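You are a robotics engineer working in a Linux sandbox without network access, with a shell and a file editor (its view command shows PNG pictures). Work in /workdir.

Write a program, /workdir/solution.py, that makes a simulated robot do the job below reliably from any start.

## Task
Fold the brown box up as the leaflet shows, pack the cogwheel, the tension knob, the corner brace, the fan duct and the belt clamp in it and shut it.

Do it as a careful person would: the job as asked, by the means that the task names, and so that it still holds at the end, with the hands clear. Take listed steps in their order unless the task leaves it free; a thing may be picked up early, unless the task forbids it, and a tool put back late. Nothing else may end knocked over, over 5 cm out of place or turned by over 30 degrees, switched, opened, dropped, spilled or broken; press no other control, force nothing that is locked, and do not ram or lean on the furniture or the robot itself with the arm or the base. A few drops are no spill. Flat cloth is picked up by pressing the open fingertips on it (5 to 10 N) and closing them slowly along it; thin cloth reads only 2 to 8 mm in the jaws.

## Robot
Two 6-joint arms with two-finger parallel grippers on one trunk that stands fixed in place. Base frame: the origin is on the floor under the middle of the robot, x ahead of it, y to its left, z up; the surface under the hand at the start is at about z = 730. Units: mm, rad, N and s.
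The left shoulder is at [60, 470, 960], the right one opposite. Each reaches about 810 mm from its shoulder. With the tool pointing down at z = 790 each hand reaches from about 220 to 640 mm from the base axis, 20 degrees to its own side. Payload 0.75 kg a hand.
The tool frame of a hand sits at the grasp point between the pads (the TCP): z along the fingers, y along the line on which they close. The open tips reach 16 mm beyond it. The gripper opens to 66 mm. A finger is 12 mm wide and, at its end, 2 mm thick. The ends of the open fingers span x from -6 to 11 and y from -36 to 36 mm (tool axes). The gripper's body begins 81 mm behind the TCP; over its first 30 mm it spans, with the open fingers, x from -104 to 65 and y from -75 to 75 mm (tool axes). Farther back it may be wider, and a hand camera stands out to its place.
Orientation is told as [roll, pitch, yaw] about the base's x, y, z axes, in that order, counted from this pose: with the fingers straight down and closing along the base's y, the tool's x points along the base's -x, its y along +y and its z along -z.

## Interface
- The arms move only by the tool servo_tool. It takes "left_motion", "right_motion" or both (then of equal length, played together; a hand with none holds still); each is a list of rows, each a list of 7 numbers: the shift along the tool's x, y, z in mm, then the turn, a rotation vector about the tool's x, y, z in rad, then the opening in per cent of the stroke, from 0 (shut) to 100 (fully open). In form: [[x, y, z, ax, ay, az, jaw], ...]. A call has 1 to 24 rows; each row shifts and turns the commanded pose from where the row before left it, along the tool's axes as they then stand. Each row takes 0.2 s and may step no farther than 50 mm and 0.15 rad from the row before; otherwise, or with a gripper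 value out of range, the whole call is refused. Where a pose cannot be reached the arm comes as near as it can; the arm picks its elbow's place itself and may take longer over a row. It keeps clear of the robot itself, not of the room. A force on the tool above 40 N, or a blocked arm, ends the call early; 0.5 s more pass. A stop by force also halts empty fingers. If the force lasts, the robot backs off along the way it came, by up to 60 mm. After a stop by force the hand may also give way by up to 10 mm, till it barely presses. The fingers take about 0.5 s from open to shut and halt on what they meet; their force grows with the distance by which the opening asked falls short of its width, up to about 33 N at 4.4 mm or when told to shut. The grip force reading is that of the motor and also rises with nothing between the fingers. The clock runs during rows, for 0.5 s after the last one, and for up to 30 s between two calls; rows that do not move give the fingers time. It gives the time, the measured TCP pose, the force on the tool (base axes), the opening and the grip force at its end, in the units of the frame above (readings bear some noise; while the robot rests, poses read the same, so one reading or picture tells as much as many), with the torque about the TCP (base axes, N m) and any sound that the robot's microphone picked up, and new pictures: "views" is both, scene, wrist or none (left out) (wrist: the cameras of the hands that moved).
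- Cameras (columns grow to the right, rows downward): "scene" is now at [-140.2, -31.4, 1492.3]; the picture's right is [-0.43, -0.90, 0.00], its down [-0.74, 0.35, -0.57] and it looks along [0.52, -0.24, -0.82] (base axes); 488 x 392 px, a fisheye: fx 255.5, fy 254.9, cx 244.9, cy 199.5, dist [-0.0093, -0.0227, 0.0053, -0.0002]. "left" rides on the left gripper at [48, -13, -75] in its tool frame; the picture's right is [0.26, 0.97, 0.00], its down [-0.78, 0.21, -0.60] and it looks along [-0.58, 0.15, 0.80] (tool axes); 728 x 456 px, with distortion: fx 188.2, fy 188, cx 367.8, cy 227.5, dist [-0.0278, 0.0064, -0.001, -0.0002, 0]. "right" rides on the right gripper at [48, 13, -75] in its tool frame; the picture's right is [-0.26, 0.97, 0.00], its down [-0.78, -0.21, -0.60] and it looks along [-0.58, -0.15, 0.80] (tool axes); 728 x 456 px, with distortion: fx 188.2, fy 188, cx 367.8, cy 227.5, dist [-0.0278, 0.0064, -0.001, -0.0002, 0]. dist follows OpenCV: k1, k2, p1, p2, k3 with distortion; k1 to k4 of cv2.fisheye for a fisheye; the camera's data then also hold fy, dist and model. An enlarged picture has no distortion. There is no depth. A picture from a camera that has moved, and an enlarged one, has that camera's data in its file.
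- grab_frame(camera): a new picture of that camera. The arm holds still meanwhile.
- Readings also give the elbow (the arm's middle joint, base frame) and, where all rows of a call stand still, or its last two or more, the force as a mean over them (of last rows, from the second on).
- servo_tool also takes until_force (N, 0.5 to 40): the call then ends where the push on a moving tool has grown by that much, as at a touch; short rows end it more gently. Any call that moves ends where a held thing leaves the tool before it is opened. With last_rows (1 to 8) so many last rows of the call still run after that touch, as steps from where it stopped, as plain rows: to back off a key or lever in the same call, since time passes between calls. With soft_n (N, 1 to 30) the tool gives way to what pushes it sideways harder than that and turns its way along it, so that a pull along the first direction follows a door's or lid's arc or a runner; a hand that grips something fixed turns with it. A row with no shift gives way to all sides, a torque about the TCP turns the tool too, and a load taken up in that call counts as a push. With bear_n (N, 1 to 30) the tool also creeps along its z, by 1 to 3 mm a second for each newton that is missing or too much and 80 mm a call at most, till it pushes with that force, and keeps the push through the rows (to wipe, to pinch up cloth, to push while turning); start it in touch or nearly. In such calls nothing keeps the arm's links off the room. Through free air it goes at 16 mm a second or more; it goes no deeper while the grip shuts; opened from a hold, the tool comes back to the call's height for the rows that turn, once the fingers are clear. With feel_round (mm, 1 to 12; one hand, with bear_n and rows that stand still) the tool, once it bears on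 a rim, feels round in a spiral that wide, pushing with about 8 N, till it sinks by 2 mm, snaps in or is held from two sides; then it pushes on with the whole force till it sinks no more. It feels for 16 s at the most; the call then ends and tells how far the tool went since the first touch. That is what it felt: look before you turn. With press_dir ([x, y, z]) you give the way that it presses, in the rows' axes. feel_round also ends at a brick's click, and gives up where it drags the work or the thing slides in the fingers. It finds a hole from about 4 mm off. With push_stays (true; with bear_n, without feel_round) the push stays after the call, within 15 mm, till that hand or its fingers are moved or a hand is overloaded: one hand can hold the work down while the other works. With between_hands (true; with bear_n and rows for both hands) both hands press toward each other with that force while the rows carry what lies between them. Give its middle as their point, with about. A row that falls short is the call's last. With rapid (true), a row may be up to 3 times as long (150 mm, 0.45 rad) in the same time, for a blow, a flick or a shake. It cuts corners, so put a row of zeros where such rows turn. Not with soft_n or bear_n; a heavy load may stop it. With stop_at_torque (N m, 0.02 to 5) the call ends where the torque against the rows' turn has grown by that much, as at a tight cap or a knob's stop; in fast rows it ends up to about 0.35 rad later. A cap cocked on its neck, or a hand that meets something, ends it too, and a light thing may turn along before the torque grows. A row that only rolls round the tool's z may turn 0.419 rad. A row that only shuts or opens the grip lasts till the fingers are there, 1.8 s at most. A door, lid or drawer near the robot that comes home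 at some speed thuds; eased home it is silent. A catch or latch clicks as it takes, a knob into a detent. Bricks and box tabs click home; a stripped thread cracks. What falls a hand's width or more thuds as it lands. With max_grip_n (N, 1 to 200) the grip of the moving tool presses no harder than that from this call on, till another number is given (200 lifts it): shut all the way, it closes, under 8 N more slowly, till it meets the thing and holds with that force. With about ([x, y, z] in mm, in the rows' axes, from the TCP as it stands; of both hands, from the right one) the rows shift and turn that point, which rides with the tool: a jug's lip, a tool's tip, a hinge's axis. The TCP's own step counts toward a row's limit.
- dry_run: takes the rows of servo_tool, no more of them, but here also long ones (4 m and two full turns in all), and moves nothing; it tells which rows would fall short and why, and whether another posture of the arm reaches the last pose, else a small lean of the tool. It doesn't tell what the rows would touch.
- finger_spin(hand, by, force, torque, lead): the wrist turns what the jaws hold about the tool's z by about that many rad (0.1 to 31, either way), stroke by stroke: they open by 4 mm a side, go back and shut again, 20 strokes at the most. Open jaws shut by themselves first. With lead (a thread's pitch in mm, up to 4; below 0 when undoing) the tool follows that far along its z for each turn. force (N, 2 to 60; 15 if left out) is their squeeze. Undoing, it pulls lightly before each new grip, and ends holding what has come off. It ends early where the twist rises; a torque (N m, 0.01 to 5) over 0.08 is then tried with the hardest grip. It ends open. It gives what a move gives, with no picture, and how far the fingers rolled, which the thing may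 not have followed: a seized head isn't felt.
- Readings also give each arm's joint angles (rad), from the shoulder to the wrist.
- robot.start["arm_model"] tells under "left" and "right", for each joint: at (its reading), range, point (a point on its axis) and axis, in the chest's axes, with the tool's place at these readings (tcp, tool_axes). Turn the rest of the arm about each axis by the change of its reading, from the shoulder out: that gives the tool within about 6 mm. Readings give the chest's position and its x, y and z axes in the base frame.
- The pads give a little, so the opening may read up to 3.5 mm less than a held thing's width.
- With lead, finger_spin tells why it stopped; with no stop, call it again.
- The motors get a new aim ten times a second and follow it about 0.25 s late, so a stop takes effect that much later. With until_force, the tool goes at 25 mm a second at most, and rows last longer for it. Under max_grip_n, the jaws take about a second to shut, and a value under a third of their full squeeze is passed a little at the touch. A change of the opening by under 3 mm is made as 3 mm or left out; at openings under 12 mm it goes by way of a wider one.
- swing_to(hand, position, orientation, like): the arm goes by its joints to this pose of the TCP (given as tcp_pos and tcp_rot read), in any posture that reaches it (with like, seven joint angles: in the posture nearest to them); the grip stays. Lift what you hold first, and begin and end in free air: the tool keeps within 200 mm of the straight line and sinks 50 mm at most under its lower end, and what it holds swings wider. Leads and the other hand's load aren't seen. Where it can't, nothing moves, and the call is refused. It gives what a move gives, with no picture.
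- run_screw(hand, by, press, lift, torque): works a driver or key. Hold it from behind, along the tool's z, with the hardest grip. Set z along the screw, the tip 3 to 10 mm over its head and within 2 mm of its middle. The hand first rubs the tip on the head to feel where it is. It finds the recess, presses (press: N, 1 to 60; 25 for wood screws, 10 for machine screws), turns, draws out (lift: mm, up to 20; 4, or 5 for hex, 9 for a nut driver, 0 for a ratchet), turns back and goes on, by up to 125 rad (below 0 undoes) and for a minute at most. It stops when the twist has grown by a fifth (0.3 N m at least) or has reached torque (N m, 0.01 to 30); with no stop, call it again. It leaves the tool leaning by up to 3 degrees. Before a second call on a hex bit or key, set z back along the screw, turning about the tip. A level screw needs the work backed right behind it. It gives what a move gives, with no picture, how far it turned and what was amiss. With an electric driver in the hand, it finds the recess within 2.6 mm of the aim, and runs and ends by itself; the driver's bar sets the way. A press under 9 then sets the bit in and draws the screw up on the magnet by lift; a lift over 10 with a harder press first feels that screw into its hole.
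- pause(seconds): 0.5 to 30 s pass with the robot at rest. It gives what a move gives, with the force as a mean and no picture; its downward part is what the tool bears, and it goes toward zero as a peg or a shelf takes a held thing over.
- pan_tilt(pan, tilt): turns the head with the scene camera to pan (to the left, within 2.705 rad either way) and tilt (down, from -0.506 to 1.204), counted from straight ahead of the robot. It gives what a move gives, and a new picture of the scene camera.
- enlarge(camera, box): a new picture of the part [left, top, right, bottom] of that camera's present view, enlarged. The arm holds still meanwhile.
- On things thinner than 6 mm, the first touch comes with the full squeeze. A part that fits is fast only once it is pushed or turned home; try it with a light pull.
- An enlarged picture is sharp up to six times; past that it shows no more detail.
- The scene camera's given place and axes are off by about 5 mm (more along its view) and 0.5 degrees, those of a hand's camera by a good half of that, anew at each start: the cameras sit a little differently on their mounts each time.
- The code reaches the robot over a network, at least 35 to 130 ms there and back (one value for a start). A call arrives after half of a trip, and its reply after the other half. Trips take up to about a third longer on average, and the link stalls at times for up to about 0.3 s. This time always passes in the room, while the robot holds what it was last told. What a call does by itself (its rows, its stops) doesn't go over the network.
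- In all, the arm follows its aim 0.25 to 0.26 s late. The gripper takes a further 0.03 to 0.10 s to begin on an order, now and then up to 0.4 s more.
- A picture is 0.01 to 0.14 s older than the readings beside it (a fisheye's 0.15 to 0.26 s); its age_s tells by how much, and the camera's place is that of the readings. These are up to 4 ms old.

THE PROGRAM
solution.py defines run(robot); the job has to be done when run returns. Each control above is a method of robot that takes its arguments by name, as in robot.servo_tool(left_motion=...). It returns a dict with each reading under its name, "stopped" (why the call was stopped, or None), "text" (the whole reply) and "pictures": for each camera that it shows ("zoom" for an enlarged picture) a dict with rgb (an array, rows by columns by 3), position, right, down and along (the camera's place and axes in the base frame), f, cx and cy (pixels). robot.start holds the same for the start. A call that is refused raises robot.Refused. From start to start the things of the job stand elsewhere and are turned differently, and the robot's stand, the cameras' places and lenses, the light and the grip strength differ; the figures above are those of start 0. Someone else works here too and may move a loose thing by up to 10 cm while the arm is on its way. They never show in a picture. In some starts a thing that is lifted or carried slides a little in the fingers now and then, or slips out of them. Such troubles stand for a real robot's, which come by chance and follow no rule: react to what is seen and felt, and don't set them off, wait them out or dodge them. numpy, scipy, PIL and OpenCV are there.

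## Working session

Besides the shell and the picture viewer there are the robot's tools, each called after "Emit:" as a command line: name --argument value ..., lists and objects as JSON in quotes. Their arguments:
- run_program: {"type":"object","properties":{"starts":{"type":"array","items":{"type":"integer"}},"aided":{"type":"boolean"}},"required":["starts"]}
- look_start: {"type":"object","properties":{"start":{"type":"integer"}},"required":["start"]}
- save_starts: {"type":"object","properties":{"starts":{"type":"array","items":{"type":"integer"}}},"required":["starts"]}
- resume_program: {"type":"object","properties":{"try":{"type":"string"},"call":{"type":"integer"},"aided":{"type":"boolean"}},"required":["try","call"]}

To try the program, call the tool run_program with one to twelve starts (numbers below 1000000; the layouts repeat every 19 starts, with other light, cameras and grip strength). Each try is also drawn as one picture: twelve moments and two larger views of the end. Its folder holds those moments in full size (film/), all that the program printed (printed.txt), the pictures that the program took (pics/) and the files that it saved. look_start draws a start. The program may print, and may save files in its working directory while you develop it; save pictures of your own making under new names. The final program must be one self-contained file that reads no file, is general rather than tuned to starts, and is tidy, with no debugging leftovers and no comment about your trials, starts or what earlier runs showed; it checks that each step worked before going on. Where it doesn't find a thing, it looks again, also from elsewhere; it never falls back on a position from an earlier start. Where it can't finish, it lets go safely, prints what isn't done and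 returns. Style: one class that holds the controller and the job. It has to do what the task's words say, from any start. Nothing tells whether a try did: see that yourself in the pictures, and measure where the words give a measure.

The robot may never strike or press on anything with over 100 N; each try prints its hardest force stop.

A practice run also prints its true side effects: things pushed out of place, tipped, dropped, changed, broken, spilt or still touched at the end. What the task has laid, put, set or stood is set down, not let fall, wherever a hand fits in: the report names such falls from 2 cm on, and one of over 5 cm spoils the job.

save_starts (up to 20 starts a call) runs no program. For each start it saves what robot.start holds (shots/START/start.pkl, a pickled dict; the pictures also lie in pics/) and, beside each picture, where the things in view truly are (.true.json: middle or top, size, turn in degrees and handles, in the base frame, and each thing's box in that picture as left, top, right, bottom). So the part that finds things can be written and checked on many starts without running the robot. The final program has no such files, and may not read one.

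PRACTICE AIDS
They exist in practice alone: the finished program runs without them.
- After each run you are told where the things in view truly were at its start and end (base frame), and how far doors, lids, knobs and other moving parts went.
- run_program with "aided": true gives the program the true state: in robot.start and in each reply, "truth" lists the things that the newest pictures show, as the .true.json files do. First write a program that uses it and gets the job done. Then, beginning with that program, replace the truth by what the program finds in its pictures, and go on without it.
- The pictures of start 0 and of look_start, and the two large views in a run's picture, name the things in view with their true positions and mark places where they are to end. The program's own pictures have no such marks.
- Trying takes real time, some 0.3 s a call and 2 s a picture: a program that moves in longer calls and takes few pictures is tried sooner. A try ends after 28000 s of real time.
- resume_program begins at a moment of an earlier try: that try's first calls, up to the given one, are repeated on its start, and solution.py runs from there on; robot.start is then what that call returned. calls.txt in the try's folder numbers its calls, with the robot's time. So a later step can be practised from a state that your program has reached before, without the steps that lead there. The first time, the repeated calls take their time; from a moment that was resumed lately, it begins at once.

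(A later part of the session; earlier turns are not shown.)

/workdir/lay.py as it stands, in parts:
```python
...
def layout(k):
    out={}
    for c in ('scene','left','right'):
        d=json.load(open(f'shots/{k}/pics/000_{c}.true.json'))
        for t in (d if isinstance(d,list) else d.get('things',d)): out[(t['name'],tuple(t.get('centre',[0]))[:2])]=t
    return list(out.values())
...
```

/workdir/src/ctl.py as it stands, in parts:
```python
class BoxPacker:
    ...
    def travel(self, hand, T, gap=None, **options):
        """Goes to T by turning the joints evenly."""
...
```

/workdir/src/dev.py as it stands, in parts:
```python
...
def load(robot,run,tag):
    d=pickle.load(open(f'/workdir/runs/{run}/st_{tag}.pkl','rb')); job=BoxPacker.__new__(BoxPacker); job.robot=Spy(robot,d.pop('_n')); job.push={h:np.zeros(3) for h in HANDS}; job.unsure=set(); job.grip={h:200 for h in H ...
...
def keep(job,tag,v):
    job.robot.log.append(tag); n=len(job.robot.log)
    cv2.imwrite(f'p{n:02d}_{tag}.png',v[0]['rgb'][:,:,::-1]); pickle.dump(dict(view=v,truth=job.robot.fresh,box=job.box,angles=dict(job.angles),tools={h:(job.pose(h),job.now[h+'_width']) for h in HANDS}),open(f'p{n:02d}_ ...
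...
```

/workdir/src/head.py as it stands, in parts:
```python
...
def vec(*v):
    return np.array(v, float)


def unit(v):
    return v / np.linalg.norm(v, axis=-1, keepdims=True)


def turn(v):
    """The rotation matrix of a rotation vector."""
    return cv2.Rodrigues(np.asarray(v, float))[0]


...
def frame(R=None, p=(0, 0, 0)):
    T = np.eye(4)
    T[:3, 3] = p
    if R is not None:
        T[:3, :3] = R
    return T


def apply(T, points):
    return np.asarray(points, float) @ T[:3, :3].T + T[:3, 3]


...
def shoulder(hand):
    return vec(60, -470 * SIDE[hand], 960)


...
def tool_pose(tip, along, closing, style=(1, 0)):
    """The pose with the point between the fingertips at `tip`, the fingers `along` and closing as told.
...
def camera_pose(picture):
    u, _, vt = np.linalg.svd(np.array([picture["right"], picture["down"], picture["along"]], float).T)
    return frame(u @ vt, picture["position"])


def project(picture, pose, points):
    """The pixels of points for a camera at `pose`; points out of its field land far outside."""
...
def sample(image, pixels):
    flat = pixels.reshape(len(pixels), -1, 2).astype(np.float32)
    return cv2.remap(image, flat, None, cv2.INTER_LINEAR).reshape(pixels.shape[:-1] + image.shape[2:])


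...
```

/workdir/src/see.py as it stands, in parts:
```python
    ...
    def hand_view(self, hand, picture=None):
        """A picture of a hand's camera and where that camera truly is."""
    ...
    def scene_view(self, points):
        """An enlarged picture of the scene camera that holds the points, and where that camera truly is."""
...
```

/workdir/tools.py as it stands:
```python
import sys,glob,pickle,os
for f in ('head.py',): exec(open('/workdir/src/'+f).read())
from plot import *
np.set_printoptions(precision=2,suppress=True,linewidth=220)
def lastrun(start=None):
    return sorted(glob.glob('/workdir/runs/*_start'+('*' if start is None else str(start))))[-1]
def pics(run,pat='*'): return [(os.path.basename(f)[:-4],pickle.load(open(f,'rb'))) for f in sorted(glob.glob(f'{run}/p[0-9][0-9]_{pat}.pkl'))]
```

View /workdir/v/a.png

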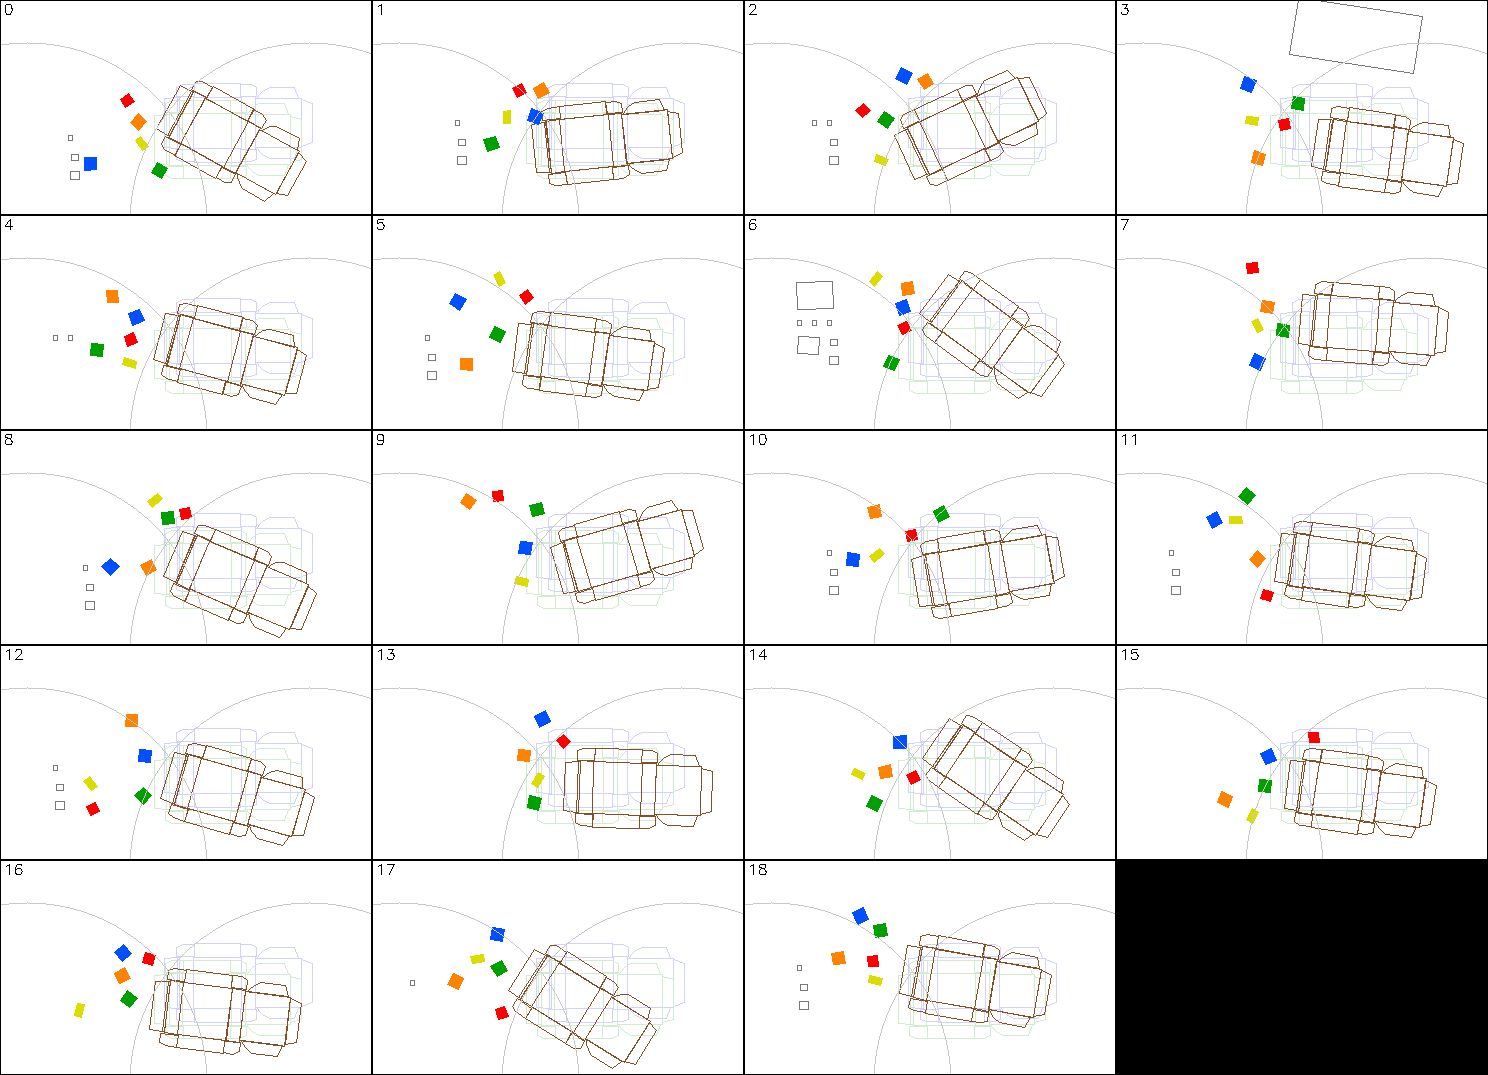

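```bash
cd /workdir
cat > src/x20.py <<'E'
def run(robot):
    job=load(robot,'007_start18','cal'); h='left'
    r=job.robot.grab_frame(camera='scene'); v=job.scene_view([vec(x,y,730) for x in (230,660) for y in (-130,330)]); keep(job,'scene',v)
    for n in ('cogwheel','tension knob','corner brace','fan duct','belt clamp'):
        p=vec(*job.robot.truth[n]['centre']); out=unit((p-shoulder(h))*(1,1,0)); lean=0.35 if np.linalg.norm((p-shoulder(h))[:2])>560 else 0.0
        T=tool_pose(p+Z*60-out*60*np.tan(lean),-Z*np.cos(lean)+out*np.sin(lean),np.cross(Z,out))
        job.travel(h,T,66); pic,pose=job.hand_view(h); keep(job,'w',(pic,pose))
        c=project(pic,pose,p[None])[0]; z=job.robot.enlarge(camera=h,box=[int(v) for v in (*(c-55),*(c+55))])['pictures']['zoom']; keep(job,'z',job.hand_view(h,z)); print(n,z['rgb'].shape,z['f'],job.robot.truth[n])
E
./mk.sh 900 head.py ctl.py see.py fold.py roll.py lid.py dev.py x20.py
python3 -c "
from lay import *
for k in range(19):
    L={t['name']:t for t in layout(k)}
    print(k,[ (n[:4],*[int(np.hypot(*(np.array(L[n]['centre'][:2])-shoulder(h)[:2]))) for h in ('left','right')]) for n in ('cogwheel','tension knob','corner brace','fan duct','belt clamp') if n in L and np.hypot(*(np.array(L[n]['centre'][:2])-shoulder('left')[:2]))>590])
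"
```

```text
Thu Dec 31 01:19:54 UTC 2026
0 []
1 [('tens', 595, 694), ('fan ', 645, 639)]
2 [('cogw', 658, 695), ('fan ', 696, 631)]
3 [('corn', 650, 578)]
4 []
5 [('tens', 632, 694), ('belt', 624, 802)]
6 [('cogw', 616, 660), ('fan ', 673, 692), ('belt', 632, 791)]
7 [('tens', 671, 805), ('fan ', 599, 681)]
8 [('tens', 701, 617), ('corn', 648, 648), ('belt', 662, 720)]
9 [('tens', 615, 800), ('corn', 661, 675)]
10 [('tens', 608, 610), ('corn', 730, 591)]
11 [('corn', 626, 788)]
12 [('fan ', 600, 767)]
13 [('cogw', 687, 676), ('tens', 689, 573)]
14 [('cogw', 598, 658)]
15 [('tens', 715, 568)]
16 []
17 [('cogw', 590, 784)]
18 [('cogw', 628, 847), ('corn', 622, 764)]
```

Emit:
resume_program --try "007_start18" --call 22 --aided true

```text
start 18: the program ran to its end; ended at 64 s after 17 calls; force stops 0; side effects: none; picture: runs/056_start18/film.png
truly, at the start (base frame, mm): brown box middle [404.0, -144.0, 731.0], turned 170.0 degrees; cogwheel middle [613.0, 172.0, 738.0], turned -156.0 degrees; brown box inside top [404.0, -146.0, 733.0], turned 170.0 degrees; tension knob middle [462.0, 131.0, 738.0], turned 95.0 degrees; corner brace middle [564.0, 105.0, 739.0], turned -170.0 degrees; fan duct middle [473.0, 245.0, 738.0], turned 7.0 degrees; belt clamp middle [398.0, 122.0, 738.0], turned 79.0 degrees; brown box right side middle [297.0, -125.0, 731.0], turned to -0.0 degrees (shut 90.0, open 0.0); top bearing middle [375.0, 360.0, 735.0], turned -90.0 degrees; bed spacer middle [440.0, 375.0, 738.0], turned -90.0 degrees; hand knob middle [315.0, 360.0, 739.0], turned -90.0 degrees; brown box right front ear middle [316.0, -20.0, 731.0], turned to -0.0 degrees (shut 90.0, open 0.0); brown box front wall middle [423.0, -42.0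, 731.0], turned to -0.0 degrees (shut 90.0, open 0.0); brown box right back ear middle [278.0, -227.0, 731.0], turned to 0.0 degrees (shut 90.0, open 0.0); brown box wall top middle [427.0, -16.0, 731.0], turned to -0.0 degrees (shut 90.0, open 0.0); brown box back wall middle [386.0, -247.0, 731.0], turned to -0.0 degrees (shut 90.0, open 0.0)
truly, at the end (base frame, mm): brown box middle [404.0, -144.0, 731.0], turned 170.0 degrees; cogwheel middle [613.0, 172.0, 738.0], turned -156.0 degrees; brown box inside top [404.0, -146.0, 733.0], turned 170.0 degrees; tension knob middle [462.0, 131.0, 738.0], turned 95.0 degrees; corner brace middle [564.0, 105.0, 739.0], turned -170.0 degrees; fan duct middle [473.0, 245.0, 738.0], turned 7.0 degrees; belt clamp middle [398.0, 122.0, 738.0], turned 79.0 degrees; brown box inner wall middle [432.0, 9.0, 731.0], turned to -0.0 degrees (shut 90.0, open 0.0); brown box wall top middle [427.0, -16.0, 731.0], turned to -0.0 degrees (shut 90.0, open 0.0); brown box right front ear middle [316.0, -20.0, 731.0], turned to -0.0 degrees (shut 90.0, open 0.0); brown box front wall middle [423.0, -42.0, 731.0], turned to -0.0 degrees (shut 90.0, open 0.0); brown box left front ear middle [531.0, -59.0, 731.0], turned to -0.0 degrees (shut 90.0, open 0.0); hand knob middle [315.0, 360.0, 739.0], turned -90.0 degrees; brown box right side middle [297.0, -125.0, 731.0], turned to -0.0 degrees (shut 90.0, open 0.0); brown box lid flap middle [351.0, -437.0, 731.0], turned to 0.0 degrees (shut 90.0, open 0.0); brown box lid middle [368.0, -344.0, 731.0], turned to -0.0 degrees (shut 90.0, open 0.0)
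truly, parts that move: brown box right side turns from 90 (shut) to 0 (open) degrees: -0 at the start, -0 to -0 on the way, -0 at the end; brown box right front ear turns from 90 (shut) to 0 (open) degrees: -0 at the start, -0 to -0 on the way, -0 at the end; brown box front wall turns from 90 (shut) to 0 (open) degrees: -0 at the start, -0 to -0 on the way, -0 at the end; brown box right back ear turns from 90 (shut) to 0 (open) degrees: 0 at the start, 0 to 0 on the way, 0 at the end; brown box wall top turns from 90 (shut) to 0 (open) degrees: -0 at the start, -0 to -0 on the way, -0 at the end; brown box back wall turns from 90 (shut) to 0 (open) degrees: -0 at the start, -0 to -0 on the way, -0 at the end; brown box lid flap turns from 90 (shut) to 0 (open) degrees: 0 at the start, 0 to 0 on the way, 0 at the end; brown box lid turns from 90 (shut) to 0 (open) degrees: -0 at the start, -0 to -0 on the way, -0 at the end
cogwheel (453, 728, 3) 765.9 {'name': 'cogwheel', 'centre': [613.0, 172.0, 738.0], 'size': [41.0, 41.0, 17.0], 'yaw': -156.0, 'tilt': 0, 'foot_top_z': [730.0, 747.0]}
tension knob (453, 728, 3) 765.9 {'name': 'tension knob', 'centre': [462.0, 131.0, 738.0], 'size': [34.0, 34.0, 17.0], 'yaw': 95.0, 'tilt': 0, 'foot_top_z': [730.0, 747.0]}
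corner brace (453, 728, 3) 766.5 {'name': 'corner brace', 'centre': [564.0, 105.0, 739.0], 'size': [40.0, 40.0, 18.0], 'yaw': -170.0, 'tilt': 0, 'foot_top_z': [730.0, 748.0]}
fan duct (453, 728, 3) 766.5 {'name': 'fan duct', 'centre': [473.0, 245.0, 738.0], 'size': [38.0, 40.0, 17.0], 'yaw': 7.0, 'tilt': 0, 'foot_top_z': [730.0, 747.0]}
belt clamp (453, 728, 3) 766.5 {'name': 'belt clamp', 'centre': [398.0, 122.0, 738.0], 'size': [42.0, 24.0, 17.0], 'yaw': 79.0, 'tilt': 0, 'foot_top_z': [730.0, 747.0]}
```

```bash
cd /workdir; python3 - <<'E'
from tools import *
P=pics(lastrun()); ims=[]
for n,d in P:
    im=d['view'][0]['rgb'][:,:,::-1]
    if n.endswith('z'): ims.append(cv2.resize(im[:,137:590],(330,330),interpolation=cv2.INTER_AREA))
    if 'scene' in n: S=im
W=[d['view'][0]['rgb'][:,:,::-1] for n,d in P if n.endswith('w')][1]
print(S.shape)
top=np.hstack(ims); bot=np.zeros((max(S.shape[0],456),1650,3),np.uint8); bot[:S.shape[0],:S.shape[1]]=S; bot[:456,800:1528]=W
cv2.imwrite('v/a.png',np.vstack([top,bot]))
E
```

```text
(488, 488, 3)
```

View /workdir/v/a.png

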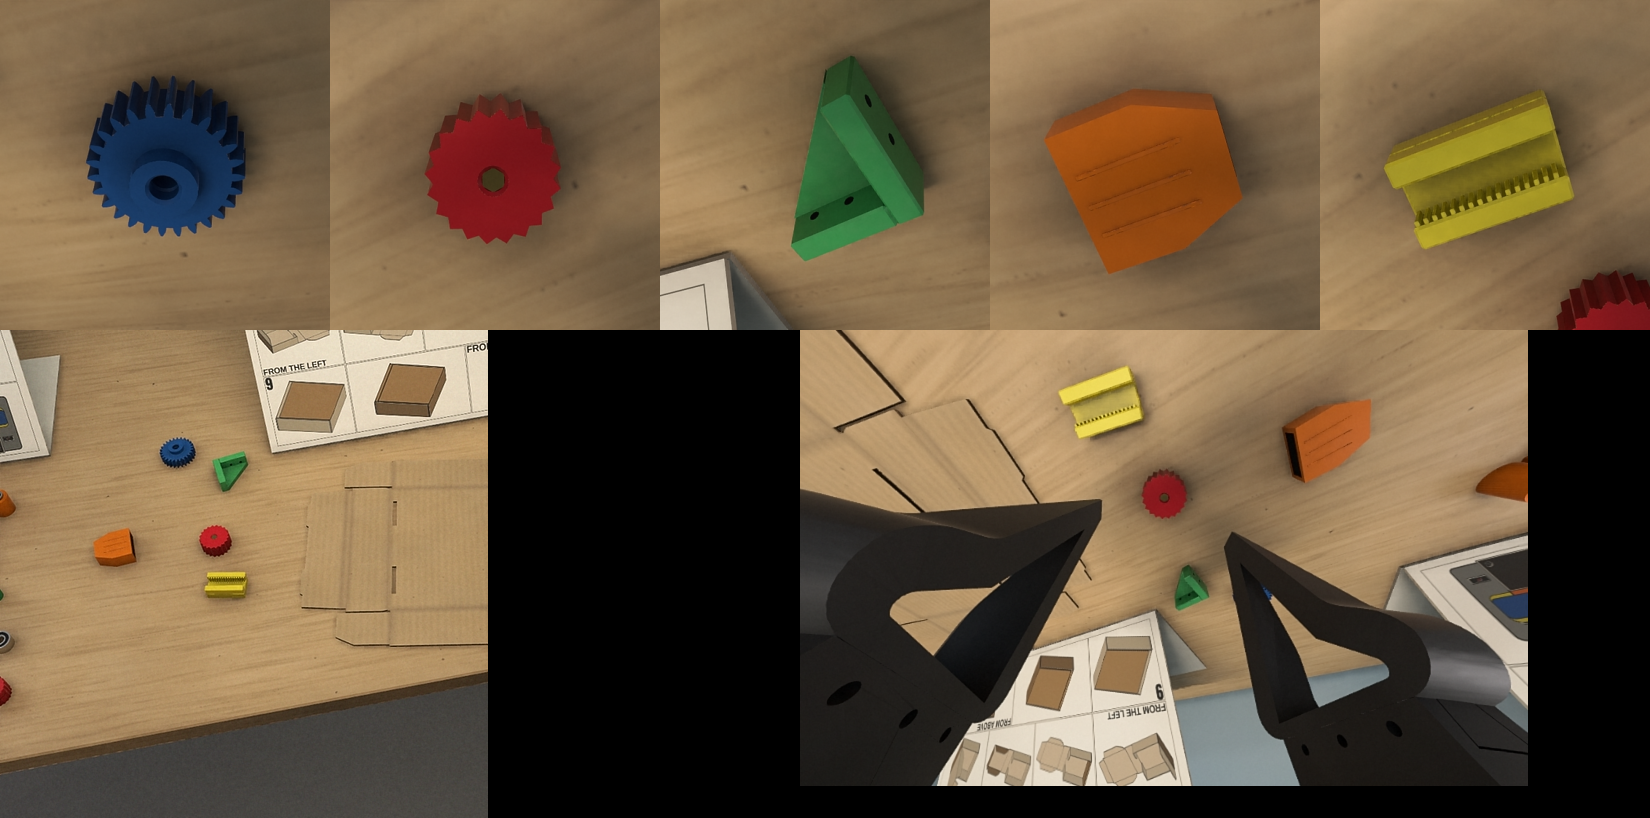

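```bash
cd /workdir; cat > c1.py <<'E'
from lay import *
names=('cogwheel','tension knob','corner brace','fan duct','belt clamp')
acc={n:[] for n in names}; wood=[]
for k in range(19):
    st=pickle.load(open(f'shots/{k}/start.pkl','rb')); L={t['name']:t for t in layout(k)}
    for c,pic in st['pictures'].items():
        pose=camera_pose(pic); rgb=pic['rgb'].astype(np.float32)
        r,g,b=rgb.transpose(2,0,1); br=(r>b*1.15)&(r<g*1.55)&(r>g)&(g>45); w=np.median(rgb[br],0); wood.append((c,*w))
        for n in names:
            if n not in L: continue
            p=vec(*L[n]['centre']); px=project(pic,pose,p[None]+Z*5)[0]
            if not(8<px[0]<rgb.shape[1]-8 and 8<px[1]<rgb.shape[0]-8): continue
            i,j=int(px[1]),int(px[0]); pa=rgb[i-7:i+8,j-7:j+8].reshape(-1,3)/w; ch=pa/pa.sum(1,keepdims=True)
            d=np.linalg.norm(ch-1/3,axis=1); sel=np.argsort(-d)[5:30]
            if pa[sel].sum(1).mean()>0.9: acc[n].append([*np.median(ch[sel],0),pa[sel].sum(1).mean()/3])
for n in names:
    a=np.array(acc[n]); print(n,len(a),np.percentile(a,10,axis=0),np.median(a,0),np.percentile(a,90,axis=0))
for c in ('scene','left','right'):
    a=np.array([w[1:] for w in wood if w[0]==c]); print(c,a.min(0),a.max(0),(a[:,0]/a[:,1]).min(),(a[:,0]/a[:,1]).max(),(a[:,2]/a[:,1]).min(),(a[:,2]/a[:,1]).max())
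# top views of the close-ups at the part's own frame
ims=[]
for (nm,d),n in zip(pics('runs/056_start18','z'),names):
    pic,pose=d['view']; t=d['truth'].get(n) or {x['name']:x for x in layout(18)}[n]; F=frame(turn(Z*np.radians(t['yaw'])),(*t['centre'][:2],730))
    g=np.arange(-33,33,0.2); gx,gy=np.meshgrid(g,-g); im=sample(pic['rgb'],project(pic,pose,apply(F,np.stack([gx,gy,0*gx+17],-1))))[:,:,::-1].copy()
    for v in range(-30,31,10):
        u=int((v+33)*5); im[u,::3]=255; im[::3,u]=255
    ims.append(im); print(n,apply(np.linalg.inv(F),pose[:3,3]))
cv2.imwrite('v/a.png',np.hstack(ims))
E
python3 c1.py
```

```text
cogwheel 48 [0.06 0.25 0.51 0.39] [0.1  0.27 0.63 0.51] [0.2  0.28 0.68 0.65]
tension knob 38 [0.58 0.13 0.18 0.39] [0.64 0.16 0.21 0.48] [0.68 0.17 0.25 0.62]
corner brace 46 [0.16 0.4  0.33 0.46] [0.19 0.47 0.34 0.62] [0.26 0.5  0.37 0.87]
fan duct 43 [0.51 0.32 0.07 0.48] [0.57 0.34 0.09 0.64] [0.59 0.34 0.17 0.85]
belt clamp 47 [0.38 0.41 0.07 0.5 ] [0.42 0.44 0.14 0.7 ] [0.46 0.48 0.21 0.9 ]
scene [130. 100.  68.] [169. 140. 107.] 1.1328125 1.32 0.68 0.779661
left [132. 110.  80.] [184. 149. 107.] 1.152 1.256 0.6837607 0.77272725
right [119. 101.  73.] [192. 159. 120.] 1.09375 1.28 0.672 0.828125
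cogwheel [ 68.95 -67.9  133.33]
tension knob [ 24.21  40.69 154.08]
corner brace [ 75.78 -62.48 134.04]
fan duct [-44.88  18.12 151.79]
belt clamp [ 17.3   45.1  152.52]
```

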